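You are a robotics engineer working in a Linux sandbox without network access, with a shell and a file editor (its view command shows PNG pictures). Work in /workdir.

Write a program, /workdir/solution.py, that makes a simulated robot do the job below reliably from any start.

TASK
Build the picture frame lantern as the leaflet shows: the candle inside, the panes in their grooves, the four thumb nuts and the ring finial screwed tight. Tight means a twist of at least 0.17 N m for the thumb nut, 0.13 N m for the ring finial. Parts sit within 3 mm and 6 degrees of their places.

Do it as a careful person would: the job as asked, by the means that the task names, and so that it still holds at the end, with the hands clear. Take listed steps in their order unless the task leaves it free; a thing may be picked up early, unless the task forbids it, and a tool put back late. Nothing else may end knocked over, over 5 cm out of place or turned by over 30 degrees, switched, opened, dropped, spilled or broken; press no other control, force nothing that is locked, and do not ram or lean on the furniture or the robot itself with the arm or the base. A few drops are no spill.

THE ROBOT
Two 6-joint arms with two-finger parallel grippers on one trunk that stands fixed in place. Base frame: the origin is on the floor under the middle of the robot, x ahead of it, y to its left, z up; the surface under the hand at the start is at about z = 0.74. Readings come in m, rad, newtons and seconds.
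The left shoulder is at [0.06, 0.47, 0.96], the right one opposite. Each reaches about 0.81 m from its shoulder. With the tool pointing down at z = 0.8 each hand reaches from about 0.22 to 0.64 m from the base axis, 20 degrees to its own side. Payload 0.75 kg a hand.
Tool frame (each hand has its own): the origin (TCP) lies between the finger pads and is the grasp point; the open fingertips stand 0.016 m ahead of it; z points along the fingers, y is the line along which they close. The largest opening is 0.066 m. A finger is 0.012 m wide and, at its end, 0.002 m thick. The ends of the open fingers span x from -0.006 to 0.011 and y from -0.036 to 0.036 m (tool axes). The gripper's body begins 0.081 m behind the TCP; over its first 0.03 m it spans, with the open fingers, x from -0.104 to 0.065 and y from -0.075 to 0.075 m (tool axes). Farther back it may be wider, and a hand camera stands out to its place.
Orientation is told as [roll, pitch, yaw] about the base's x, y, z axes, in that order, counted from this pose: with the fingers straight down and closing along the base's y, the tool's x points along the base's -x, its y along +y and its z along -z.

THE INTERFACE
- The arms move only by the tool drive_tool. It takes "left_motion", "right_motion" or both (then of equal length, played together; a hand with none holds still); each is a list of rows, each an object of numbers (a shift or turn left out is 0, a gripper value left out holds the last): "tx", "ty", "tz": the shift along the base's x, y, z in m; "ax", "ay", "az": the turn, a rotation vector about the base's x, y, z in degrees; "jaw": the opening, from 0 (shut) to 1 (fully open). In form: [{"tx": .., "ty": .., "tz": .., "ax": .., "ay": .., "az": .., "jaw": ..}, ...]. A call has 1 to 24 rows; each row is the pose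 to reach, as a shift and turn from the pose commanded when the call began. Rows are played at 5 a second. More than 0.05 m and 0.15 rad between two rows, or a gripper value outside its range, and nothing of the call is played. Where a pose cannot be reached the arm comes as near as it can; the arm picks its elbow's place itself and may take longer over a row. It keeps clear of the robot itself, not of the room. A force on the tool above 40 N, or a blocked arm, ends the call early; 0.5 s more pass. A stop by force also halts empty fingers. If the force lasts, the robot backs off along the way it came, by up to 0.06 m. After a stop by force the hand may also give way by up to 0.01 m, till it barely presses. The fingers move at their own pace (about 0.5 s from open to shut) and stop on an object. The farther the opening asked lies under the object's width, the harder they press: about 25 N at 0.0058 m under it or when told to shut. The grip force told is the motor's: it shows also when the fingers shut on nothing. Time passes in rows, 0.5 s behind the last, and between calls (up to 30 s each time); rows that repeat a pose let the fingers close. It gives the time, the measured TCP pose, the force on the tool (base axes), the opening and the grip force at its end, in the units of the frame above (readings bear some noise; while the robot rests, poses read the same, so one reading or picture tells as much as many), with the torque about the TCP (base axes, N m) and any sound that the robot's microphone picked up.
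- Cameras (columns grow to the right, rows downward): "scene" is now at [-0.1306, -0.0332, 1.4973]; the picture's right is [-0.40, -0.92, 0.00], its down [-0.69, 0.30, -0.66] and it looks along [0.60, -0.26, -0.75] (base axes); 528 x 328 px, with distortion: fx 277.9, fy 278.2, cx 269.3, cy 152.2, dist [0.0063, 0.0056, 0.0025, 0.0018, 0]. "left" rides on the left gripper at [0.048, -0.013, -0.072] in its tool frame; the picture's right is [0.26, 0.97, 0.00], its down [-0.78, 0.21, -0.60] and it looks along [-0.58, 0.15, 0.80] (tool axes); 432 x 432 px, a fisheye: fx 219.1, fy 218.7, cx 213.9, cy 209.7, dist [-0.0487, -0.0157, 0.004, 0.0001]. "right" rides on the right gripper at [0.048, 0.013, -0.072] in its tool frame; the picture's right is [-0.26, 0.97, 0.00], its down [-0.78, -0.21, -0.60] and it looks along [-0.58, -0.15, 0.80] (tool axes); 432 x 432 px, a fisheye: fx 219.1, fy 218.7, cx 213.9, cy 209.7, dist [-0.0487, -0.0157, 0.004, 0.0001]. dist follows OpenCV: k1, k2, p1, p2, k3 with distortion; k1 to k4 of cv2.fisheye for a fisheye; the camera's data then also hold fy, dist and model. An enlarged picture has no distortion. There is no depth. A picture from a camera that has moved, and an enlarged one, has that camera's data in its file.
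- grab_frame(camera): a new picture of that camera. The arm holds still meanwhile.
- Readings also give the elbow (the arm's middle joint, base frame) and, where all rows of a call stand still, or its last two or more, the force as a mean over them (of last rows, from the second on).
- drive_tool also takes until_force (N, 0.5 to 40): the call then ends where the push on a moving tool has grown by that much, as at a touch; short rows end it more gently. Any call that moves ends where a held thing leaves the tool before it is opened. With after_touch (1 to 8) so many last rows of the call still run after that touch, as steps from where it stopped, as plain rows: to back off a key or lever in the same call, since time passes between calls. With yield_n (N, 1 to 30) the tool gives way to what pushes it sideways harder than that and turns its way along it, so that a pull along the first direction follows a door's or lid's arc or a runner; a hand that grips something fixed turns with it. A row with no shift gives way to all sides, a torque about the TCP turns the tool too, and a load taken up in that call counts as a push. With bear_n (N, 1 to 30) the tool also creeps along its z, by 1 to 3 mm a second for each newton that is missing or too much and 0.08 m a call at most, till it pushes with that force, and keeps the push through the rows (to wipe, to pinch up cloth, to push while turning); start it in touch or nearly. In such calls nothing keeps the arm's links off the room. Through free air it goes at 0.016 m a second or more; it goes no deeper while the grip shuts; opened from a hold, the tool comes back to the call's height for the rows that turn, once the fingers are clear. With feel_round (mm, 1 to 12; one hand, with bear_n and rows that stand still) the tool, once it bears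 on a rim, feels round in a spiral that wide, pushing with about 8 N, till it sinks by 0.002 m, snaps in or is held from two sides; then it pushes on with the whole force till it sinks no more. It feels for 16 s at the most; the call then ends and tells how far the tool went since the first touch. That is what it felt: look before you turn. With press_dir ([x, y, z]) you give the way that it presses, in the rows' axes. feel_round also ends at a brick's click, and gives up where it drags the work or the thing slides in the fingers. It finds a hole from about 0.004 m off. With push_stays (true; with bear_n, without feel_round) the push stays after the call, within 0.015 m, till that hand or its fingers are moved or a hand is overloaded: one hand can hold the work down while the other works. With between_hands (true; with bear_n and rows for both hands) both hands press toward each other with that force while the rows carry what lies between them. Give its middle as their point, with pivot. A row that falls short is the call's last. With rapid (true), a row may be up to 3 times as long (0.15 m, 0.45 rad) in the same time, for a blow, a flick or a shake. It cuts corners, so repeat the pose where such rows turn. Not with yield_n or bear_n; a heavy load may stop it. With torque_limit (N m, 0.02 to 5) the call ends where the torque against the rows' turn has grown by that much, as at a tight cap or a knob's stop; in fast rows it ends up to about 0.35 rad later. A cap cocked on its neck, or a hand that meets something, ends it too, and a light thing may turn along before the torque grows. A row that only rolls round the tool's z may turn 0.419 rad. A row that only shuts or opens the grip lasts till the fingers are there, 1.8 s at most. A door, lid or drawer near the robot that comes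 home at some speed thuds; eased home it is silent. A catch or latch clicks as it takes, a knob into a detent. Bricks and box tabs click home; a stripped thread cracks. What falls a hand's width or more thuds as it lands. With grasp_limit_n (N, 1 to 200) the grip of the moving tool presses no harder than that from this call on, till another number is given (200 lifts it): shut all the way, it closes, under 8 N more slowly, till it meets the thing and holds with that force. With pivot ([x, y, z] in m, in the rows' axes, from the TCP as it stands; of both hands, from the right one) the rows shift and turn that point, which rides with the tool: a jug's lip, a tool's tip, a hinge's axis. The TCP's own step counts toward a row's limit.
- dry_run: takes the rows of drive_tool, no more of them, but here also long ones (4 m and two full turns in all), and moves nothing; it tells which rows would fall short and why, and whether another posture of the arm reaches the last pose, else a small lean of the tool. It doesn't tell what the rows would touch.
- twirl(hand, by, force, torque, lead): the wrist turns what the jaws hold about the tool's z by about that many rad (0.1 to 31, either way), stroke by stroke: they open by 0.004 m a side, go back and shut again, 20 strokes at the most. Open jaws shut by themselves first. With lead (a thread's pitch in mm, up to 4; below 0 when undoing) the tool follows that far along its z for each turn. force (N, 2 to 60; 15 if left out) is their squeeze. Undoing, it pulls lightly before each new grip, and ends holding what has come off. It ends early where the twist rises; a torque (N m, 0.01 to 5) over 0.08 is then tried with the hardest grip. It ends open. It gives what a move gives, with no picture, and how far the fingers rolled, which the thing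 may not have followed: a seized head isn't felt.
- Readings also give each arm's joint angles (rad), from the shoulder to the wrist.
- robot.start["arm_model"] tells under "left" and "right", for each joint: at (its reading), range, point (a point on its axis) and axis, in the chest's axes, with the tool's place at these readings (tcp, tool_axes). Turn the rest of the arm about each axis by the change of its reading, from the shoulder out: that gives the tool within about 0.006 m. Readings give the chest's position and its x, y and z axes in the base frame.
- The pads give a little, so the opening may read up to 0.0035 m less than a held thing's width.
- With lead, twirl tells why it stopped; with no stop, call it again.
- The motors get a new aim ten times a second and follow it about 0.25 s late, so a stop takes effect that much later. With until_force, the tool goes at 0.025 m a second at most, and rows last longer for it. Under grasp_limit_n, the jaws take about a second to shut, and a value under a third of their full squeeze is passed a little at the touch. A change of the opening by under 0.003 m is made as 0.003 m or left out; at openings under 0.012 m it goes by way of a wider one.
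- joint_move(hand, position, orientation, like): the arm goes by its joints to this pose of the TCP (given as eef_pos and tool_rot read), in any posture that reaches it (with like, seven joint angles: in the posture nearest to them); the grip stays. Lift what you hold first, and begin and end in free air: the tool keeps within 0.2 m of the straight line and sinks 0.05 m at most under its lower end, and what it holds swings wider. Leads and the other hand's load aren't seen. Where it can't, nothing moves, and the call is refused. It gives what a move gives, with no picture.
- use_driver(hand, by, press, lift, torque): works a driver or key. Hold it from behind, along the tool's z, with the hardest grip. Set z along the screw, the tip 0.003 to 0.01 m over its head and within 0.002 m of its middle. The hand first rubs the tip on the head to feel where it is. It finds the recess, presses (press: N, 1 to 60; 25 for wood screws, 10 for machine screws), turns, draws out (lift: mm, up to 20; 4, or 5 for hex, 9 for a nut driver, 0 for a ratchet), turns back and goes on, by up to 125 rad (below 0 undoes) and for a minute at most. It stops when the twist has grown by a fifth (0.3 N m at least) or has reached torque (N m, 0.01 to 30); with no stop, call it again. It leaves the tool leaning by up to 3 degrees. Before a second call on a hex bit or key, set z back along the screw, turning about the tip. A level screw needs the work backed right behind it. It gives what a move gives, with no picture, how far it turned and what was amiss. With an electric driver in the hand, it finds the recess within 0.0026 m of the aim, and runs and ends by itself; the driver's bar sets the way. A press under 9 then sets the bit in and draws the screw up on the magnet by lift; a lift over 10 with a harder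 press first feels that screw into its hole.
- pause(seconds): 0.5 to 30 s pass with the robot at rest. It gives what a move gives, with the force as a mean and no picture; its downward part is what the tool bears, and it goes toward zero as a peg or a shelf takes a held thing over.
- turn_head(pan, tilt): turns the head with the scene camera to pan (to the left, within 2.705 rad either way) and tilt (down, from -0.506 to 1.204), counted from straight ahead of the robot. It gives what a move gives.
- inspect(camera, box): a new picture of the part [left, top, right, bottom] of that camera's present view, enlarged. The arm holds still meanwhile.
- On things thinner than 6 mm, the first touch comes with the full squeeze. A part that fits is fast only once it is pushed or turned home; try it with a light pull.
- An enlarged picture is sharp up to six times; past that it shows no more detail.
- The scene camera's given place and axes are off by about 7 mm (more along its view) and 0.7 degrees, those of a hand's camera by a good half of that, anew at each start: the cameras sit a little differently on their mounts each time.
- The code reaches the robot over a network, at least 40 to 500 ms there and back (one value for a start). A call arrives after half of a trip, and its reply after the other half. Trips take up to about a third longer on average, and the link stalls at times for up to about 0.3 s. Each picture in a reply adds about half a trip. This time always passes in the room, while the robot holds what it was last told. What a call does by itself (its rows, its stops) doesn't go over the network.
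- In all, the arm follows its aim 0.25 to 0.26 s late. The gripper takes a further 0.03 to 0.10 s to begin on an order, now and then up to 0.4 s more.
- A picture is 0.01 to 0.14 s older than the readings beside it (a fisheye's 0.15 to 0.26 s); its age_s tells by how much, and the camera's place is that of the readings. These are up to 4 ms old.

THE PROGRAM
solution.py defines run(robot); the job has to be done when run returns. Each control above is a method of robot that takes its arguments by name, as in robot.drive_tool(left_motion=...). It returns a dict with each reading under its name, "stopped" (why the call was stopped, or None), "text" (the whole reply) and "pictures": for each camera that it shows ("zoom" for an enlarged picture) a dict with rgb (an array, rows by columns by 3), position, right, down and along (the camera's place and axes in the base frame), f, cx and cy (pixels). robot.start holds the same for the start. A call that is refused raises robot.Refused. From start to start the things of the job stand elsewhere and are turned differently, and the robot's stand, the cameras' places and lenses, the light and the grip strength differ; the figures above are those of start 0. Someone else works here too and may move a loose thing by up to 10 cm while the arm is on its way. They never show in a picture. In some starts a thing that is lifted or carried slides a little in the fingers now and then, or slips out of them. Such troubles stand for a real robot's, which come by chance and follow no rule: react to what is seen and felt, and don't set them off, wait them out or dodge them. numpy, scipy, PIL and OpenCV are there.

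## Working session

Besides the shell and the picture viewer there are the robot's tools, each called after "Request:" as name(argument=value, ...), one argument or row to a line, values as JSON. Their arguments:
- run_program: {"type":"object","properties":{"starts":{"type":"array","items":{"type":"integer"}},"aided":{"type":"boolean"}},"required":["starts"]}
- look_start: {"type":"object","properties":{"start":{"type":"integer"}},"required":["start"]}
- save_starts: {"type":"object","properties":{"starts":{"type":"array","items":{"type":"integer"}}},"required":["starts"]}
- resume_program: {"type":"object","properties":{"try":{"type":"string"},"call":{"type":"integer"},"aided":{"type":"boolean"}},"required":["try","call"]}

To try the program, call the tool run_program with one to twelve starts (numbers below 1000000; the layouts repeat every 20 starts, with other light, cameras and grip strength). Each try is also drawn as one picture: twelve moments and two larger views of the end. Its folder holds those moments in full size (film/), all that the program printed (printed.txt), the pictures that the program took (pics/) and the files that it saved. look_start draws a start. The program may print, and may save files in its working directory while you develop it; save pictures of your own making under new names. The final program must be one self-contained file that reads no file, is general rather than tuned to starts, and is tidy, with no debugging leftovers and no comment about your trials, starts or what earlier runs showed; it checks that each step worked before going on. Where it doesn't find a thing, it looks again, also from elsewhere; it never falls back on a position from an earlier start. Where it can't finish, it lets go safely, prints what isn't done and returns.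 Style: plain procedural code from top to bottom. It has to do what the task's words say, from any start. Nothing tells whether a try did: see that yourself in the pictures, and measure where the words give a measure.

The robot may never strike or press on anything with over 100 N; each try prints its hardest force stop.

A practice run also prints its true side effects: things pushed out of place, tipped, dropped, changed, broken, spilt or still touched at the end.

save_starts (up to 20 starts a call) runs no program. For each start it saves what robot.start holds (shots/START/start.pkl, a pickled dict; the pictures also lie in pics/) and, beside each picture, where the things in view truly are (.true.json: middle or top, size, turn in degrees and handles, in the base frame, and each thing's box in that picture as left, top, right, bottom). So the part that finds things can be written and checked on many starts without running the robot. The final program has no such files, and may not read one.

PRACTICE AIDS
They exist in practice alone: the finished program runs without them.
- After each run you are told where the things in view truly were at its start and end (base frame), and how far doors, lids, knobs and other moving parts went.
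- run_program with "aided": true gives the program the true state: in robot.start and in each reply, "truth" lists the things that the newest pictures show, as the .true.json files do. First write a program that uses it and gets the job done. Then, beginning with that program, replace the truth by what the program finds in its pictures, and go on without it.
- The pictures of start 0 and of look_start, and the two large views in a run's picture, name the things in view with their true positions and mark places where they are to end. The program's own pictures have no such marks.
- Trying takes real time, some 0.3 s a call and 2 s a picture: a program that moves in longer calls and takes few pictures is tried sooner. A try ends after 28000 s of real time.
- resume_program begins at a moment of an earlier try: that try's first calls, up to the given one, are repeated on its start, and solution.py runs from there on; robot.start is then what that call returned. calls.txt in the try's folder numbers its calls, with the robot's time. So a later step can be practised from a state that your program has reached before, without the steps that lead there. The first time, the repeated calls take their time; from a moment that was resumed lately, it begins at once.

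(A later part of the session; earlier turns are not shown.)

```bash
cd /workdir && ls && wc -l src/*.py dev/*.py && cat src/00_head.py src/10_shapes.py
```

```text
dev
pics
runs
shots
solution.py
src
src_old_0031
start0
    94 src/00_head.py
   192 src/10_shapes.py
   241 src/20_vision.py
   220 src/30_arm.py
   337 src/40_looks.py
   187 src/50_plan.py
   228 src/60_hand.py
   220 src/70_job.py
    24 src/75_hunt.py
   163 src/80_run.py
    15 dev/an1.py
    29 dev/an2.py
     4 dev/an3.py
    41 dev/base0.py
     0 dev/base1.py
    36 dev/cal1.py
    41 dev/devtools.py
    80 dev/dims.py
    23 dev/e1.py
    41 dev/e2.py
     9 dev/e3.py
    27 dev/e4.py
     5 dev/e5.py
    25 dev/e6.py
    19 dev/e7.py
    12 dev/e8.py
    24 dev/k1.py
    43 dev/lib.py
    29 dev/mock.py
    12 dev/mont.py
    42 dev/p1.py
    31 dev/p2.py
    20 dev/plot.py
    26 dev/prep6.py
    13 dev/replay.py
     9 dev/t1.py
     7 dev/t2.py
    32 dev/t3.py
    16 dev/t4.py
    31 dev/t5.py
    21 dev/t6.py
    11 dev/undefined.py
    16 dev/v0.py
    83 dev/v1.py
  2779 total
"""Builds the picture frame lantern.

The cutting mat's printed grid is the reference for all measuring: it gives the true pose of a
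camera from one picture, and with that each arm is calibrated. Parts are found and measured by
fitting their edges to pictures. Lengths are in m and poses are 4 x 4 matrices in the world frame,
which is the robot's base frame levelled on the mat. Part shapes are written in mm.
"""
from itertools import product
from types import SimpleNamespace

import cv2
import numpy as np
from scipy import ndimage
from scipy.spatial import ConvexHull
from scipy.spatial.transform import Rotation

MM = 0.001
DEG = np.pi / 180
X, Y, Z = np.eye(3)
S = SimpleNamespace()  # everything that is learnt during a run


class Trouble(Exception):
    """A step did not work."""


# ---------------------------------------------------------------- poses

def frame(rotation=np.eye(3), position=(0, 0, 0)):
    pose = np.eye(4)
    pose[:3, :3] = rotation
    pose[:3, 3] = position
    return pose


def turn(vector):
    return Rotation.from_rotvec(vector).as_matrix()


def shift(x=0.0, y=0.0, z=0.0):
    return frame(position=(x, y, z))


def spin(angle, axis=Z):
    return frame(turn(angle * axis))


def inverse(pose):
    return frame(pose[:3, :3].T, -pose[:3, :3].T @ pose[:3, 3])


def apply(pose, points):
    return np.asarray(points) @ pose[:3, :3].T + pose[:3, 3]


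def nudge(pose, step):
    """Shifts a pose by step[:3] and turns it about its own origin by step[3:]."""
    return frame(turn(step[3:]) @ pose[:3, :3], pose[:3, 3] + step[:3])


def gap(goal, pose):
    """The step that nudges pose to goal."""
    rotation = Rotation.from_matrix(goal[:3, :3] @ pose[:3, :3].T)
    return np.r_[goal[:3, 3] - pose[:3, 3], rotation.as_rotvec()]


def norm(vectors):
    return np.linalg.norm(vectors, axis=-1)


def unit(vectors):
    return vectors / np.maximum(norm(vectors), 1e-12)[..., None]


def wrap(value, period):
    return (value + period / 2) % period - period / 2


def heading(pose):
    return np.arctan2(pose[1, 0], pose[0, 0])


def tilt(pose):
    return np.arccos(np.clip(pose[2, 2], -1, 1))


def upright(pose):
    return shift(*pose[:3, 3]) @ spin(heading(pose))


def spread(lateral, height, lean, yaw):
    """Standard deviations of a pose, given in mm and degrees."""
    return np.array([lateral * MM, lateral * MM, height * MM, lean * DEG, lean * DEG, yaw * DEG])


# ---------------------------------------------------------------- shapes
# A shape is a list of edge samples and of convex solids. A sample is a row of point, tangent and
# radius: with a radius it stands for the outline of a round body about that tangent.

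def stroke(a, b, radius=0.0, spacing=3.0):
    a, b = np.array(a, float), np.array(b, float)
    count = int(np.clip(norm(b - a) / spacing, 1, 14))
    along = (np.arange(count)[:, None] + 0.5) / count
    rows = np.c_[a + (b - a) * along, np.tile(unit(b - a), (count, 1)), np.full(count, radius)]
    return [rows, rows * [1, 1, 1, 1, 1, 1, -1]] if radius else [rows]


def outline(corners):
    return [rows for a, b in zip(corners, np.roll(corners, -1, 0)) for rows in stroke(a, b)]


def oblong(width, depth, z, at=(0, 0)):
    signs = [(-1, -1), (1, -1), (1, 1), (-1, 1)]
    return np.array([[at[0] + sx * width / 2, at[1] + sy * depth / 2, z] for sx, sy in signs])


def circle(diameter, z, at=(0, 0)):
    angle = np.linspace(0, 2 * np.pi, int(np.clip(diameter * 1.6, 12, 48)), endpoint=False)
    cos, sin, zero = np.cos(angle), np.sin(angle), 0 * angle
    return [np.c_[at[0] + diameter / 2 * cos, at[1] + diameter / 2 * sin, zero + z, -sin, cos, zero, zero]]


def block(low, high):
    """Edges and solid between two outlines."""
    sides = [rows for a, b in zip(low, high) for rows in stroke(a, b)]
    return outline(low) + outline(high) + sides + [ConvexHull(np.r_[low, high])]


def barrel(diameter, low, high, at=(0, 0)):
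    rims = circle(diameter, low, at) + circle(diameter, high, at)
    return stroke((*at, low), (*at, high), diameter / 2, 2.0) + [ConvexHull(np.concatenate(rims)[:, :3])]


def drum(diameter, low, high, at=(0, 0)):
    return barrel(diameter, low, high, at) + circle(diameter, low, at) + circle(diameter, high, at)


def slab(width, depth, low, high, at=(0, 0)):
    return [ConvexHull(np.r_[oblong(width, depth, low, at), oblong(width, depth, high, at)])]


def ball(centre, radius, tangents):
    rows = [[*centre, *tangent, side * radius] for tangent in tangents for side in (1, -1)]
    return [np.array(rows), ConvexHull(centre + radius * unit(np.r_[np.eye(3), -np.eye(3), CUBE]))]


def skin(hull):
    """Points all along the edges of a solid."""
    ends = hull.points[np.unique(np.sort(hull.simplices[:, [0, 1, 1, 2, 2, 0]].reshape(-1, 2)), axis=0)]
    points = np.concatenate([np.linspace(a, b, int(norm(b - a) / 2.5) + 2) for a, b in ends])
    return np.r_[hull.points, points[np.unique((points / 3).round(), axis=0, return_index=True)[1]]]


def shape(pieces):
    edges = np.concatenate([piece for piece in pieces if isinstance(piece, np.ndarray)] + [np.zeros((0, 7))])
    hulls = [piece for piece in pieces if isinstance(piece, ConvexHull)]
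    corners = np.concatenate([hull.points for hull in hulls]) * MM
    inner = [(hull.points[::len(hull.points) // 7 | 1] + hull.points.mean(0)) / 2 * MM for hull in hulls]
    low, high = corners.min(0), corners.max(0)
    return SimpleNamespace(
        edges=edges * [MM, MM, MM, 1, 1, 1, MM], skin=np.concatenate([skin(hull) for hull in hulls]) * MM,
        corners=corners, inner=np.concatenate(inner), hulls=[hull.points * MM for hull in hulls],
        solids=[np.unique(hull.equations.round(6), axis=0) * [1, 1, 1, MM] for hull in hulls],
        middle=(low + high) / 2, half=(high - low) / 2, radius=norm(corners - (low + high) / 2).max())


def joined(parts):
    """One shape of several parts, in the frame of the first."""
    pieces = []
    for part in parts:
        pose, form = inverse(parts[0].pose) @ part.pose, part.kind.form
        edges = form.edges
        pieces += [np.c_[apply(pose, edges[:, :3]) / MM, edges[:, 3:6] @ pose[:3, :3].T, edges[:, 6:] / MM]]
        pieces += [ConvexHull(apply(pose, hull) / MM) for hull in form.hulls]
    return shape(pieces)


# ---------------------------------------------------------------- the kit

CUBE = np.r_[oblong(2, 2, -1), oblong(2, 2, 1)]
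RODS = oblong(100, 100, 0)[:, :2]


def base_shape():
    pieces = block(oblong(136, 136, 0), oblong(136, 136, 18)) + circle(37.5, 18)
    for at in RODS:
        pieces += outline(oblong(21.2, 21.2, 18, at)) + barrel(5.8, 19, 131, at) + barrel(6, 134, 144, at)
    return shape(pieces)


def ring_shape():
    tangents = unit(np.array([X, Y, Z, X + Y, X - Y]))
    return shape([piece for angle in np.arange(0.5, 16) * np.pi / 8
                  for piece in ball(apply(spin(angle), [24.4, 0, 4.85]), 4.85, tangents)])


def post_shape():
    quarter = np.array([[2.2, -9.85, 0], [9.85, -9.85, 0], [9.85, -2.2, 0], [6, -2.2, 0], [6, 2.2, 0]])
    foot = np.concatenate([apply(spin(k * np.pi / 2), quarter) for k in range(4)])
    pieces = outline(foot + 116 * Z) + circle(7, 116) + slab(19.7, 19.7, 0, 116)
    for k, corner in enumerate(foot):
        pieces += stroke(corner, corner + 116 * Z) if k % 5 < 3 else []
        pieces += stroke(corner, foot[k + 1]) if k % 5 < 2 else []
    return shape(pieces)


def pane_shape(whole=True):
    """The frame and its wires; if not whole, without what a holder hides."""
    pieces = slab(86.6, 2.8, 99.6, 108) + slab(86.6, 2.8, 0, 8.4) * whole
    for side in (1, -1):
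        pieces += slab(8.4, 2.8, 0, 108, (39.1 * side, 0))
        pieces += stroke((-33 * side, 0, 11), (33 * side, 0, 97), 0.9, 12) if whole else outline(oblong(8.4, 2.8, 0, (39.1 * side, 0)))
        for x, low, high in ((43.3, 0, 108), (34.9, 8.4 if whole else 22, 99.6)):
            rim = np.insert([[-x, low], [-x, high], [x, high], [x, low]], 1, 1.4 * side, 1)
            pieces += outline(rim) if whole else [rows for a, b in zip(rim, rim[1:]) for rows in stroke(a, b)]
    return shape(pieces)


def crown_shape():
    pieces = [piece for width in (128, 68) for z in (0, 8) for piece in outline(oblong(width, width, z))]
    for side in (49, -49):
        pieces += slab(30, 128, 0, 8, (side, 0)) + slab(128, 30, 0, 8, (0, side))
    return shape(pieces + [piece for at in RODS for piece in circle(7.4, 8, at)])


def roof_shape():
    levels = [oblong(80, 80, 7), oblong(80, 80, 11), oblong(28, 28, 35), oblong(28, 28, 49)]
    pieces = [piece for low, high in zip(levels, levels[1:]) for piece in block(low, high)]
    return shape(pieces + barrel(6, 50, 69) + slab(66, 66, 0, 7))


def finial_shape():
    pieces = barrel(18, 0, 12) + circle(18, 0.7) + circle(18, 12)
    for angle in np.arange(24) * np.pi / 12:
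        pieces += ball(29.2 * Z + apply(spin(angle, Y), 14.4 * X), 2.4, [apply(spin(angle, Y), Z)])
    return shape(pieces)


def bars_shape(*bars):
    return shape([piece for width, depth, height, at in bars
                  for piece in block(oblong(width, depth, 0, at), oblong(width, depth, height, at))])


def hold(x, y, z, width, yaw=0, lean=0, scope=180):
    """A place to hold a part, across the y of its pose. The hand may lean by scope from lean, about that y."""
    return SimpleNamespace(pose=shift(x * MM, y * MM, z * MM) @ spin(yaw * DEG) @ spin(lean * DEG, Y),
                           width=width * MM, scope=scope * DEG)


def kind(name, form, period, colour="pale", count=1, holds=(), rack=None, raised=0, reversible=False, rights=0):
    """period: the turn after which it looks the same, 0 if it is round. It comes on a rack, raised by so much.
    reversible: it is the same upside down. rights: the tilt from which it safely rights itself on the mat."""
    return SimpleNamespace(
        name=name, form=form, bulk=form, racked=form, period=period * DEG, colour=colour, count=count, holds=holds,
        rack=rack, raised=raised * MM, reversible=reversible, rights=rights * DEG)


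HOLDER = kind("pane holder", bars_shape((68, 7, 20, (0, 5.4)), (68, 7, 20, (0, -5.4))), 180)
CROSS = kind("cross", bars_shape((70, 10, 10, (0, 0)), (10, 70, 10, (0, 0))), 90)
BARS = kind("pair of bars", bars_shape((10, 139, 12, (20, 0)), (10, 139, 12, (-20, 0))), 180)
PEG = kind("peg", shape(drum(5, 0, 17)), 0)

PANE_HOLDS = [hold(0, 0, 100, 3, scope=50), *[hold(x, 0, 100, 3, scope=50) for x in (-28, 28)],
              *[hold(35.3, 0, z, 3, lean=90, scope=70) for z in (93, 73, 54, 35, 15)]]

BASE = kind("base", base_shape(), 90)
CROWN = kind("crown plate", crown_shape(), 90, holds=[hold(0, 49, 6.5, 30, yaw) for yaw in (0, 180)],
             rack=BARS, raised=12, reversible=True, rights=10)
ROOF = kind("roof", roof_shape(), 90, "dark", holds=[hold(0, 0, 42, 28)], rights=25)
POST = kind("post", post_shape(), 90, "dark", 4, [hold(0, 0, z, 20) for z in (62, 95)], PEG, reversible=True)
PANE = kind("pane", pane_shape(), 180, "brass", 4, PANE_HOLDS, HOLDER, reversible=True)
RING = kind("beaded ring", ring_shape(), 22.5, holds=[hold(0, 0, 6.5, 57)],
            rack=CROSS, raised=10, reversible=True, rights=20)
CANDLE = kind("candle", shape(drum(28, 0, 59)), 0, holds=[hold(0, 0, 40, 28)], rights=5)
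HOOD = kind("hood", shape(drum(46, 0, 8) + circle(9.4, 12)), 0, holds=[hold(0, 0, 6.5, 46)], rights=25)
CUP = kind("candle cup", shape(drum(36, 0, 26) + circle(31.5, 26)), 0, "brass", holds=[hold(0, 0, 14, 36)], rights=20)
FINIAL = kind("ring finial", finial_shape(), 180, "brass", rights=10,
              holds=[hold(0, 0, 7.5, 18), hold(0, 0, 29.2, 33, 90)])
NUT = kind("thumb nut", shape(barrel(22, 0, 13) + circle(22, 0.7) + circle(22, 13)), 0, "brass", 4,
           [hold(0, 0, 7.5, 22)], rights=20)
KINDS = [BASE, CROWN, ROOF, POST, PANE, RING, CANDLE, HOOD, CUP, FINIAL, NUT]
PANE.racked, PANE.bulk = pane_shape(False), bars_shape((86.6, 2.8, 108, (0, 0)))

FINGER = shape(block(oblong(7, 2, 16, (0, 1)), oblong(62, 24, -55, (0, 12))) + slab(44, 26, -81, -55, (0, 13)))
PALM = shape(block(oblong(54, 150, -115), oblong(54, 150, -81)) + block(oblong(40, 60, -110, (46, 0)), oblong(40, 60, -66, (46, 0)))
             + block(oblong(169, 64, -150, (-19.5, 0)), oblong(169, 64, -85, (-19.5, 0))) + slab(80, 80, -260, -115))
```

```bash
cd /workdir && cat src/20_vision.py src/30_arm.py
```

```text
# ---------------------------------------------------------------- pictures

GRID = 0.02


def make_view(picture):
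    left, _, right = np.linalg.svd(np.stack([picture["right"], picture["down"], picture["along"]], 1))
    pose = frame(left @ right, picture["position"])
    return SimpleNamespace(
        rgb=np.asarray(picture["rgb"], np.float32), pose=pose, told=pose, slopes=None, seen=None,
        focal=np.array([picture["f"], picture.get("fy", picture["f"])]),
        centre=np.array([picture["cx"], picture["cy"]]),
        fisheye=picture["dist"] if picture.get("model") == "fisheye" else None)


def project(view, points):
    local = (np.asarray(points) - view.pose[:3, 3]) @ view.pose[:3, :3]
    if view.fisheye is None:
        scale = 1 / np.maximum(local[..., 2], 1e-4)
    else:
        off_axis = norm(local[..., :2]) + 1e-12
        angle = np.arctan2(off_axis, local[..., 2])
        scale = angle * np.polyval([*view.fisheye[::-1], 1], angle ** 2) / off_axis
    return view.centre + view.focal * local[..., :2] * scale[..., None]


def rays(view, pixels):
    """Directions of the pixels of an undistorted picture, in the camera's axes."""
    flat = (pixels - view.centre) / view.focal
    return unit(np.concatenate([flat, np.ones_like(flat[..., :1])], -1))


def in_picture(view, pixels, border=4):
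    return ((pixels > border) & (pixels < np.array(view.rgb.shape[1::-1]) - 1 - border)).all(-1)


def pick_pixels(image, pixels):
    flat = pixels.reshape(-1, 2).astype(np.float32)
    padded = np.r_[flat, np.zeros((256 - len(flat) % 256, 2), np.float32)].reshape(-1, 256, 2)
    values = cv2.remap(image, padded, None, cv2.INTER_LINEAR, borderMode=cv2.BORDER_REPLICATE)
    return values.reshape(-1, *image.shape[2:])[:len(flat)].reshape(pixels.shape[:-1] + image.shape[2:])


def is_blue(rgb):
    return (rgb[..., 2] > 1.12 * rgb[..., 0] + 5) & (rgb[..., 2] > 60)


def grid_points(view, blur=1.3):
    """Points on the mat's lines: their rays, and the normals of the planes that hold the lines."""
    light = np.log(view.rgb @ np.float32([0.6, 0.4, 0]) + 10)
    gx, gy, xx, xy, yy = (ndimage.gaussian_filter(light, blur, order=order)
                          for order in ((0, 1), (1, 0), (0, 2), (1, 1), (2, 0)))
    mean, half = (xx + yy) / 2, np.hypot((xx - yy) / 2, xy)
    angle = 0.5 * np.arctan2(2 * xy, xx - yy) + np.pi / 2
    across = np.stack([np.cos(angle), np.sin(angle)], -1)
    crest = across * ((gx * across[..., 0] + gy * across[..., 1]) / np.maximum(half - mean, 1e-9))[..., None]
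    smooth = cv2.GaussianBlur(view.rgb, (0, 0), 1.0)
    level = np.exp(ndimage.gaussian_filter(light, 3))
    grain = np.percentile(np.r_[(half * level)[is_blue(smooth)], 0], 25) / level
    ridge = (half - mean > np.maximum(0.012 / blur ** 2, 9 * grain)) & (abs(mean + half) < 0.35 * (half - mean))
    ridge &= (abs(crest) < 0.5).all(-1)
    pixels, across = np.argwhere(ridge)[:, ::-1] + crest[ridge], across[ridge]
    one, other = (pick_pixels(smooth, pixels + across * side * 3.5 * blur) for side in (1, -1))
    keep = is_blue(one) & is_blue(other) & in_picture(view, pixels)
    keep &= abs(np.log((one[:, 0] + 10) / (other[:, 0] + 10))) < 0.15
    pixels, across = pixels[keep], across[keep]
    sight = rays(view, pixels)
    return sight, unit(np.cross(sight, rays(view, pixels + across[:, ::-1] * [1, -1])))


def lock_on_grid(sight, planes, pose):
    """A first camera pose in the grid's frame, from the lines' directions and their spacing."""
    rotation, position = pose[:3, :3], pose[:3, 3].copy()
    for scale in (0.2, 0.15, 0.1, 0.06, 0.04, 0.03, 0.03):
        normals = planes @ rotation.T
        line = np.eye(3)[abs(normals[:, :2]).argmin(1)]
        miss, slope = (normals * line).sum(1), np.cross(normals, line)
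        weighted = slope.T / (1 + (miss / scale) ** 2) ** 2
        rotation = turn(-np.linalg.solve(weighted @ slope + 1e-3 * np.eye(3), weighted @ miss)) @ rotation
    down = sight @ rotation.T
    heights = position[2] + np.arange(-0.03, 0.03, 0.0005)
    runs = [(down[:, axis] / -down[:, 2])[line[:, axis] == 0] for axis in (0, 1)]
    waves = np.stack([np.exp(2j * np.pi / GRID * np.outer(heights, run[::2])).sum(1) for run in runs], 1)
    best = abs(waves).sum(1).argmax()
    position[:2] += wrap(-np.angle(waves[best]) * GRID / (2 * np.pi) - position[:2], GRID)
    position[2] = heights[best]
    return frame(rotation, position)


def fit_grid(sight, planes, focal, guess, rough):
    """The camera pose that the mat's grid gives, the one nearest to guess, or None."""
    start = inverse(S.grid) @ guess
    steep = (sight @ start[:3, :3].T)[:, 2] < -0.25
    sight, planes = sight[steep], planes[steep]
    if len(sight) < 300:
        return None
    pose = lock_on_grid(sight, planes, start) if rough else start
    lie = abs(planes @ pose[:3, :3].T)[:, :2]
    straight = lie.min(1) < 0.12
    sight, axis = sight[straight], lie.argmax(1)[straight]
    rows = np.arange(len(axis))
    if min(axis.sum(), len(axis) - axis.sum()) < 100:
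        return None
    for scale in (12, 8, 6, 4, 3, 2, 1.5, 1, 1, 1):
        down = sight @ pose[:3, :3].T
        reach = down * (pose[2, 3] / -down[:, 2])[:, None]
        place = (pose[:3, 3] + reach)[rows, axis]
        line = np.round(place / GRID).astype(int)
        miss = place - line * GRID - S.misprint[axis, line % 200]
        slope = np.eye(3)[axis]
        slope[:, 2] = -down[rows, axis] / down[:, 2]
        noise = np.hypot(0.5 * norm(reach) * norm(slope) / focal, 0.15 * MM)
        slope = np.c_[slope, np.cross(reach, slope)]
        weighted = slope.T / (1 + (miss / noise / scale) ** 2) ** 2 / noise ** 2
        certainty = weighted @ slope + np.eye(6)
        pose = nudge(pose, -np.linalg.solve(certainty, weighted @ miss))
        pose[:2, 3] = start[:2, 3] + wrap(pose[:2, 3] - start[:2, 3], GRID)
    good = abs(miss) < 2 * noise
    if good.mean() < 0.7:
        return None
    axes = np.kron(np.eye(2), S.grid[:3, :3])
    return SimpleNamespace(pose=S.grid @ pose, certainty=axes @ certainty @ axes.T / 10,
                           axis=axis[good], line=line[good] % 200, miss=miss[good])


def edge_slopes(view):
    """The picture without the mat's lines, and its colour gradients."""
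    if view.slopes is None:
        width = 2 * int(1.0 * MM * view.focal[0] / (view.pose[2, 3] - S.grid[2, 3]) + 2) + 1
        opened = cv2.morphologyEx(view.rgb, cv2.MORPH_OPEN, np.ones((width, width), np.uint8))
        printed = is_blue(opened) & (view.rgb[..., 2] > 0.97 * view.rgb[..., 0])
        view.plain = cv2.GaussianBlur(np.where(printed[..., None], opened, view.rgb), (0, 0), 0.8)
        view.slopes = [cv2.Scharr(view.plain, -1, *order, scale=1 / 32) for order in ((1, 0), (0, 1))]
    return view.slopes


def blocked(points, eye, form, pose, margin):
    """Which of the points a shape, grown by margin, hides from the eye."""
    hidden = np.zeros(len(points), bool)
    eye, points = apply(inverse(pose), eye), apply(inverse(pose), points)
    near = np.flatnonzero(norm(np.cross(unit(points - eye), form.middle - eye)) < form.radius + 2 * abs(margin))
    for planes in form.solids if len(near) else []:
        at_eye = planes[:, :3] @ eye + planes[:, 3] - margin
        at_point = points[near] @ planes[:, :3].T + planes[:, 3] - margin
        crossing = at_eye / np.where(abs(at_eye - at_point) < 1e-12, 1e-12, at_eye - at_point)
        enter = np.where(at_eye > 0, np.where(at_point < 0, crossing, 2), 0).max(1)
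        leave = np.where((at_eye <= 0) & (at_point > 0), crossing, 1).min(1)
        hidden[near] |= enter < leave
    return hidden


def visible_edges(view, form, pose, others):
    """The edge samples in sight: their indices, points and the directions across them."""
    eye = view.pose[:3, 3]
    points, tangents = apply(pose, form.edges[:, :3]), form.edges[:, 3:6] @ pose[:3, :3].T
    sideways = np.cross(tangents, unit(points - eye))
    across, radius = unit(sideways), form.edges[:, 6:]
    sine = radius / norm(np.cross(points - eye, tangents))[:, None].clip(1e-6)
    sine = sine.clip(-1, 1)
    points = points + radius * (across * np.sqrt(1 - sine ** 2) + np.cross(tangents, across) * sine)
    seen = (norm(sideways) > 0.2) & in_picture(view, project(view, points))
    seen &= ~blocked(points, eye, form, pose, -0.15 * MM)
    for other, place, margin in others:
        seen[seen] = ~blocked(points[seen], eye, other, place, margin)
    return np.flatnonzero(seen), points[seen], across[seen]


def edge_peaks(view, points, across, reach, count=6):
    """The picture's strongest edges across each sample: their offsets, strengths and a pixel's size."""
    pixels = project(view, points)
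    normal = (project(view, points + 1e-4 * across) - pixels) / 1e-4
    tangent = unit(project(view, points + 1e-4 * np.cross(across, unit(points - view.pose[:3, 3]))) - pixels)
    square = tangent[:, ::-1] * [1, -1]
    pixel = 1 / abs((normal * square).sum(1))
    step = max(0.5 * np.median(pixel), reach / 150)
    offsets = np.arange(-int(reach / step) - 4, int(reach / step) + 5) * step
    spots = pixels[:, None] + normal[:, None] * offsets[:, None]
    gx, gy = (pick_pixels(slope, spots) for slope in edge_slopes(view))
    crosswise, lengthwise = (norm(gx * way[:, None, :1] + gy * way[:, None, 1:]) for way in (square, tangent))
    before, middle, after = crosswise[:, :-2], crosswise[:, 1:-1], crosswise[:, 2:]
    contrast = (crosswise - lengthwise).clip(0) / (pick_pixels(view.plain, spots).mean(-1) + 40)
    strength = np.where((middle > before) & (middle >= after), contrast[:, 1:-1], 0)
    strength *= in_picture(view, spots[:, 1:-1], 2)
    exact = offsets[1:-1] + step * (after - before) / (2 * (2 * middle - before - after)).clip(1e-6)
    best = np.argsort(-strength, 1)[:, :count]
    strength = np.take_along_axis(strength, best, 1)
    found = np.where(strength > 0, np.take_along_axis(exact, best, 1), 1.0)
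    return found, strength ** 2 / (strength ** 2 + 0.04 ** 2), pixel


def match_edges(slope, found, strength, pixel, certainty, centre, starts, widths):
    """Improves many trial steps at once; gives the best step and how well each sample matches."""
    steps = starts
    for width in widths:
        scale = np.hypot(width, 0.7 * pixel)
        miss = found - (steps @ slope.T)[..., None]
        match = strength * np.exp(-0.5 * (miss / scale[:, None]) ** 2)
        miss = np.take_along_axis(miss, match.argmax(-1)[..., None], -1)[..., 0]
        match = match.max(-1)
        score = match.sum(1) - ((steps - centre) @ certainty * (steps - centre)).sum(1)
        keep = np.argsort(-score)[:max(1, min(len(steps) // 2, 60))]
        steps, miss, match = steps[keep], miss[keep], match[keep]
        weighted = slope.T * (match / scale ** 2 / 4)[:, None]
        total = weighted @ slope + certainty
        pull = weighted @ miss[..., None] + ((centre - steps) @ certainty)[..., None]
        steps = steps + np.linalg.solve(total, pull)[..., 0]
    return steps[0], match[0]


def fit_shape(views, form, guess, doubt, about=None):
    """Fits a shape's edges to pictures. views: pairs of a view and what may hide the shape in it.

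    doubt: the standard deviations of guess, in the frame about or else at the shape's middle.
    The result holds the pose and the share of the edges that were matched, also for each view.
    """
    about = shift(*apply(guess, form.middle)) if about is None else about
    axes, offset = np.kron(np.eye(2), about[:3, :3]), inverse(about) @ guess
    pose, certainty = about, axes @ np.diag(1 / doubt ** 2) @ axes.T
    chance = np.random.default_rng(0)
    lever = norm(apply(offset, form.corners)).max()
    wide = max(doubt[:3].max(), doubt[3:].max() * lever / 2, 0.5 * MM)
    for search, reach in ((True, 3 * wide), (wide > 2 * MM, 2.5 * MM), (False, 1.2 * MM)):
        parts, owner = [], []
        for number, (view, others) in enumerate(views):
            _, points, across = visible_edges(view, form, pose @ offset, others)
            if len(points):
                slope = np.c_[across, np.cross(points - pose[:3, 3], across)]
                parts.append((slope, *edge_peaks(view, points, across, reach)))
                owner += [number] * len(points)
        if len(owner) < 12:
            return SimpleNamespace(pose=guess, share=0.0, shares=np.zeros(len(views)))
        starts, widths = np.zeros((1, 6)), np.array([4, 3, 2, 1.5, 1, 1]) * 0.1 * MM
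        if search:
            size = 1.0 if reach > 2.5 * MM else 0.8 * MM / wide
            starts = np.r_[starts, chance.normal(size=(500 if wide > MM else 100, 6)) * doubt * size @ axes.T]
            widths = np.geomspace(max(0.4 * wide * size, 0.4 * MM), 0.2 * MM, 9)
        step, match = match_edges(*map(np.concatenate, zip(*parts)), certainty, gap(about, pose), starts, widths)
        pose = nudge(pose, step)
    shares = np.bincount(owner, match, len(views)) / np.bincount(owner, minlength=len(views)).clip(8)
    return SimpleNamespace(pose=pose @ offset, share=match.mean(), shares=shares)

# ---------------------------------------------------------------- arms

JOINTS = [0, 1, 3, 4, 5, 6]
OPEN = 0.066
FINGERS_DOWN = frame(np.diag([-1.0, 1.0, -1.0]))
SLACK = np.array([5.5, 11.5, 7.0, 2.5, 1.5, 5.0]) * 1e-3  # how far friction lets each joint trail its aim
SOFTNESS = np.array([0, 38, 30, 95, 30, 0]) * 1e-3  # how far the hand's weight bends each joint, for each m of lever
ENCODER_NOISE = 0.5e-3
CALIBRATION_DOUBT = np.r_[[0.04] * 6, [4 * MM] * 3, [0.008] * 3, [0.02] * 3, [0.01] * 3]


def make_arm(name, start):
    model, chest = start["arm_model"][name], np.array(start["chest position"])
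    left, _, right = np.linalg.svd(np.array(model["tool_axes"]).T)
    arm = SimpleNamespace(
        name=name, at=np.array(model["at"])[JOINTS], limits=np.array(model["range"])[JOINTS],
        pivots=np.array(model["point"])[JOINTS] + chest, axes=unit(np.array(model["axis"])[JOINTS]),
        end=frame(left @ right, np.array(model["tcp"]) + chest),
        calibration=np.zeros(18), sightings=[], correction=np.zeros(6), sag=np.zeros(6),
        drags=[0.05], held=None, grip=None, width=0, lens=make_view(start["pictures"][name]))
    read_arm(arm, start)
    arm.aim = arm.joints.copy()
    arm.mount = inverse(forward(arm, arm.joints)[0]) @ arm.lens.told
    return arm


def read_arm(arm, reply):
    told = frame(Rotation.from_euler("xyz", reply[arm.name + "_tool_rot"]).as_matrix(), reply[arm.name + "_eef_pos"])
    arm.joints = np.array(reply[arm.name + "_joint angles"])[JOINTS]
    pose, slope = forward(arm, arm.joints)
    scale = np.array([5, 5, 5, 1, 1, 1.0])
    slope, miss = slope * scale[:, None], gap(told @ FINGERS_DOWN, pose) * scale
    arm.joints += np.linalg.solve(slope.T @ slope + np.eye(6), slope.T @ miss)
    arm.opening, arm.squeeze = reply[arm.name + "_grip_width"], reply[arm.name + "_finger_force"]
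    arm.force, arm.torque = np.array(reply[arm.name + "_ft_force"]), np.array(reply[arm.name + "_moment"])


def forward(arm, joints):
    """The tool's pose at these joint angles, and its slope with respect to them."""
    rotations = turn(arm.axes * (joints - arm.at)[:, None])
    pose, pivots, axes = np.eye(4), [], []
    for rotation, pivot, axis in zip(rotations, arm.pivots, arm.axes):
        pivots.append(apply(pose, pivot))
        axes.append(pose[:3, :3] @ axis)
        pose = pose @ frame(rotation, pivot - rotation @ pivot)
    pose = pose @ arm.end
    return pose, np.c_[np.cross(axes, pose[:3, 3] - pivots), axes].T


def stand(arm):
    return nudge(np.eye(4), arm.calibration[12:])


def zeros(arm):
    return arm.calibration[:6] + arm.correction


def tool_pose(arm, joints=None):
    """Where the tool truly is."""
    return stand(arm) @ forward(arm, (arm.joints if joints is None else joints) + zeros(arm))[0]


def camera_mount(arm):
    return nudge(arm.mount, arm.calibration[6:12])


def solve_joints(arm, goal, joints):
    """The joint readings at which the tool is truly at goal, or None."""
    goal, joints = inverse(stand(arm)) @ goal, joints + zeros(arm)
    for _ in range(40):
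        pose, slope = forward(arm, joints)
        miss = gap(goal, pose)
        if norm(miss) < 1e-6:
            joints = joints - zeros(arm)
            inside = (joints > arm.limits[:, 0] + 0.05) & (joints < arm.limits[:, 1] - 0.05)
            return joints if inside.all() and joints[2] > 0.3 else None
        step = np.linalg.solve(slope.T @ slope + 1e-6 * np.eye(6), slope.T @ miss)
        joints = joints + step * min(1, 0.4 / abs(step).max())
    return None


def camera_slopes(arm, joints):
    """The camera's pose and its slopes with respect to the joints and to the calibration."""
    tool, by_joints = forward(arm, joints + arm.calibration[:6])
    camera = stand(arm) @ tool @ camera_mount(arm)
    by_joints[:3] += np.cross(by_joints[3:].T, apply(tool, camera_mount(arm)[:3, 3]) - tool[:3, 3]).T
    by_stand = np.eye(6)
    by_stand[:3, 3:] = np.cross(np.eye(3), camera[:3, 3]).T
    return camera, by_joints, np.c_[by_joints, np.kron(np.eye(2), tool[:3, :3]), by_stand]


def calibrate(arm):
    """Fits the joints' zeros, the camera's mount and the arm's stand to all camera poses seen so far."""
    for _ in range(3):
        total = np.diag(CALIBRATION_DOUBT ** -2)
        pull = -total @ arm.calibration
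        for joints, seen in arm.sightings:
            camera, by_joints, slope = camera_slopes(arm, joints)
            weight = np.linalg.inv(np.linalg.inv(seen.certainty) + by_joints @ by_joints.T * ENCODER_NOISE ** 2)
            miss = gap(seen.pose, camera)
            weight /= 1 + miss @ weight @ miss / 30
            total += slope.T @ weight @ slope
            pull += slope.T @ weight @ miss
        arm.calibration += np.linalg.solve(total, pull)


def command(name, **arguments):
    reply = getattr(S.robot, name)(**arguments)
    for arm in S.arms:
        if arm.name + "_eef_pos" in reply:
            read_arm(arm, reply)
            if arm.held is not None:
                arm.held.pose = tool_pose(arm) @ inverse(arm.grip)
    return reply


def play(arm, aims, jaw, **options):
    """Plays joint aims as the rows of one call; tells whether all of them were played."""
    start = forward(arm, arm.aim)[0]
    rows = []
    for aim in aims:
        step = gap(forward(arm, aim)[0], start)
        rows.append(dict(zip(("tx", "ty", "tz", "ax", "ay", "az"), map(float, np.r_[step[:3], step[3:] / DEG]))))
        if jaw is not None:
            rows[-1]["jaw"] = float(np.clip(jaw / OPEN, 0, 1))
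    reply = command("drive_tool", **{arm.name + "_motion": rows}, **options)
    done = not reply["stopped"] and "out of reach" not in reply["text"]
    arm.aim = aims[-1].copy() if done else arm.joints.copy()
    if arm.held is not None and "left the tool" in (reply["stopped"] or ""):
        lose_hold(arm)
    return done


def lose_hold(arm):
    part, arm.held = arm.held, None
    part.lost = True
    raise Trouble(f"the {part.kind.name} is not in the hand")


def drive(arm, aims, jaw=None, **options):
    """Plays joint aims, with rows between those that lie far apart; tells whether all of them were played."""
    rows = [arm.aim]
    for aim in aims:
        step, change = gap(forward(arm, aim)[0], forward(arm, rows[-1])[0]), abs(aim - rows[-1])
        angle = change[5] / 0.41 if change[:5].max() < 1e-9 else max(norm(step[3:]), change.max() / 3) / 0.14
        rows += list(np.linspace(rows[-1], aim, int(max(norm(step[:3]) / 0.045, angle)) + 2)[1:])
    return all(play(arm, rows[first:first + 24], jaw, **options) for first in range(1, len(rows), 24))


def take_over(arm):
    """Rows count from the commanded pose. A move to a stated pose, the present one, makes that known."""
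    pose, arm.aim = forward(arm, arm.joints)[0], arm.joints.copy()
    orientation = Rotation.from_matrix((pose @ FINGERS_DOWN)[:3, :3]).as_euler("xyz")
    command("joint_move", hand=arm.name, position=pose[:3, 3].tolist(), orientation=orientation.tolist(),
            like=np.insert(arm.joints, 2, 0).tolist())


def reach(arm, goal):
    """The joint readings for a tool pose in the arm's usual posture, or None."""
    wrist = apply(goal, -0.2 * Z) - arm.pivots[1]
    if norm(wrist) > 0.62:
        return None
    bearing = np.arctan2(wrist[1], wrist[0])
    seed = np.array([bearing, 0.4, 1.3, 0, 1.4, 0])
    miss = gap(goal, tool_pose(arm, seed))
    seed[5] = np.clip(miss[3:] @ forward(arm, seed)[1][3:, 5], -2.9, 2.9)
    return solve_joints(arm, goal, seed)


def straight(arm, goal):
    """The joint path on which the tool goes straight to goal."""
    path = [arm.joints]
    start = tool_pose(arm, path[0])
    step = gap(goal, start)
    count = int(max(norm(step[:3]) / 0.01, norm(step[3:]) / 0.1)) + 1
    for number in range(1, count + 1):
        path.append(solve_joints(arm, nudge(start, step * number / count), path[-1]))
        if path[-1] is None:
            raise Trouble("a pose is out of reach")
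    return path[1:]


def aim_for(arm, joints, ways=0):
    """The aim that brings the joints to these angles against gravity, and against friction if they come these ways."""
    pose, slope = forward(arm, joints)
    levers = slope[2] + np.cross(slope[3:].T, -0.1 * pose[:3, 2])[:, 2]
    return joints + arm.sag + SOFTNESS * levers + SLACK * ways


def follow(arm, path, jaw=None, pace=1.0, **options):
    """Moves along a joint path, easing out. Each joint is led by what its friction holds it back."""
    corners = np.array([arm.joints, *path])
    fine = np.concatenate([np.linspace(a, b, int(abs(b - a).max() / 0.05) + 1, endpoint=False)
                           for a, b in zip(corners, corners[1:])] + [corners[-1:]])
    poses = [forward(arm, joints)[0] for joints in fine]
    steps = np.array([gap(b, a) for a, b in zip(poses, poses[1:])])
    time = np.r_[0, np.cumsum(np.maximum(norm(steps[:, :3]) / 0.03 / pace, norm(steps[:, 3:]) / 0.1) + 1e-9)]
    ticks = time[-1] * (1 - np.linspace(1, 0, int(1.4 * time[-1]) + 3) ** 1.4)
    rows = np.array([np.interp(ticks, time, column) for column in fine.T]).T
    aims, lead, ways = [], arm.aim - corners[0], np.zeros(6)
    for before, joints in zip(rows, rows[1:]):
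        ways = np.where(abs(joints - before) > 2e-4, np.sign(joints - before), ways)
        aims.append(np.where(ways == 0, joints + lead, aim_for(arm, joints, ways)))
    return drive(arm, aims + aims[-1:] * 2, jaw, **options)


def learn_sag(arm, ways):
    """Learns where the joints rest about their aim, after a free move in these directions."""
    surprise = abs(ways) * (arm.aim - aim_for(arm, arm.joints, ways))
    arm.sag += surprise - np.clip(0.4 * surprise, -4e-3, 4e-3)
    _sag(arm, ways)


def move(arm, path, jaw=None, pace=1.0):
    """Follows a path through free air."""
    before = ([arm.joints] + list(path))[-2]
    if not follow(arm, path, jaw, pace):
        raise Trouble(f"the {arm.name} arm was stopped on its way")
    learn_sag(arm, np.sign(path[-1] - before) * (abs(path[-1] - before) > 0.004))
```

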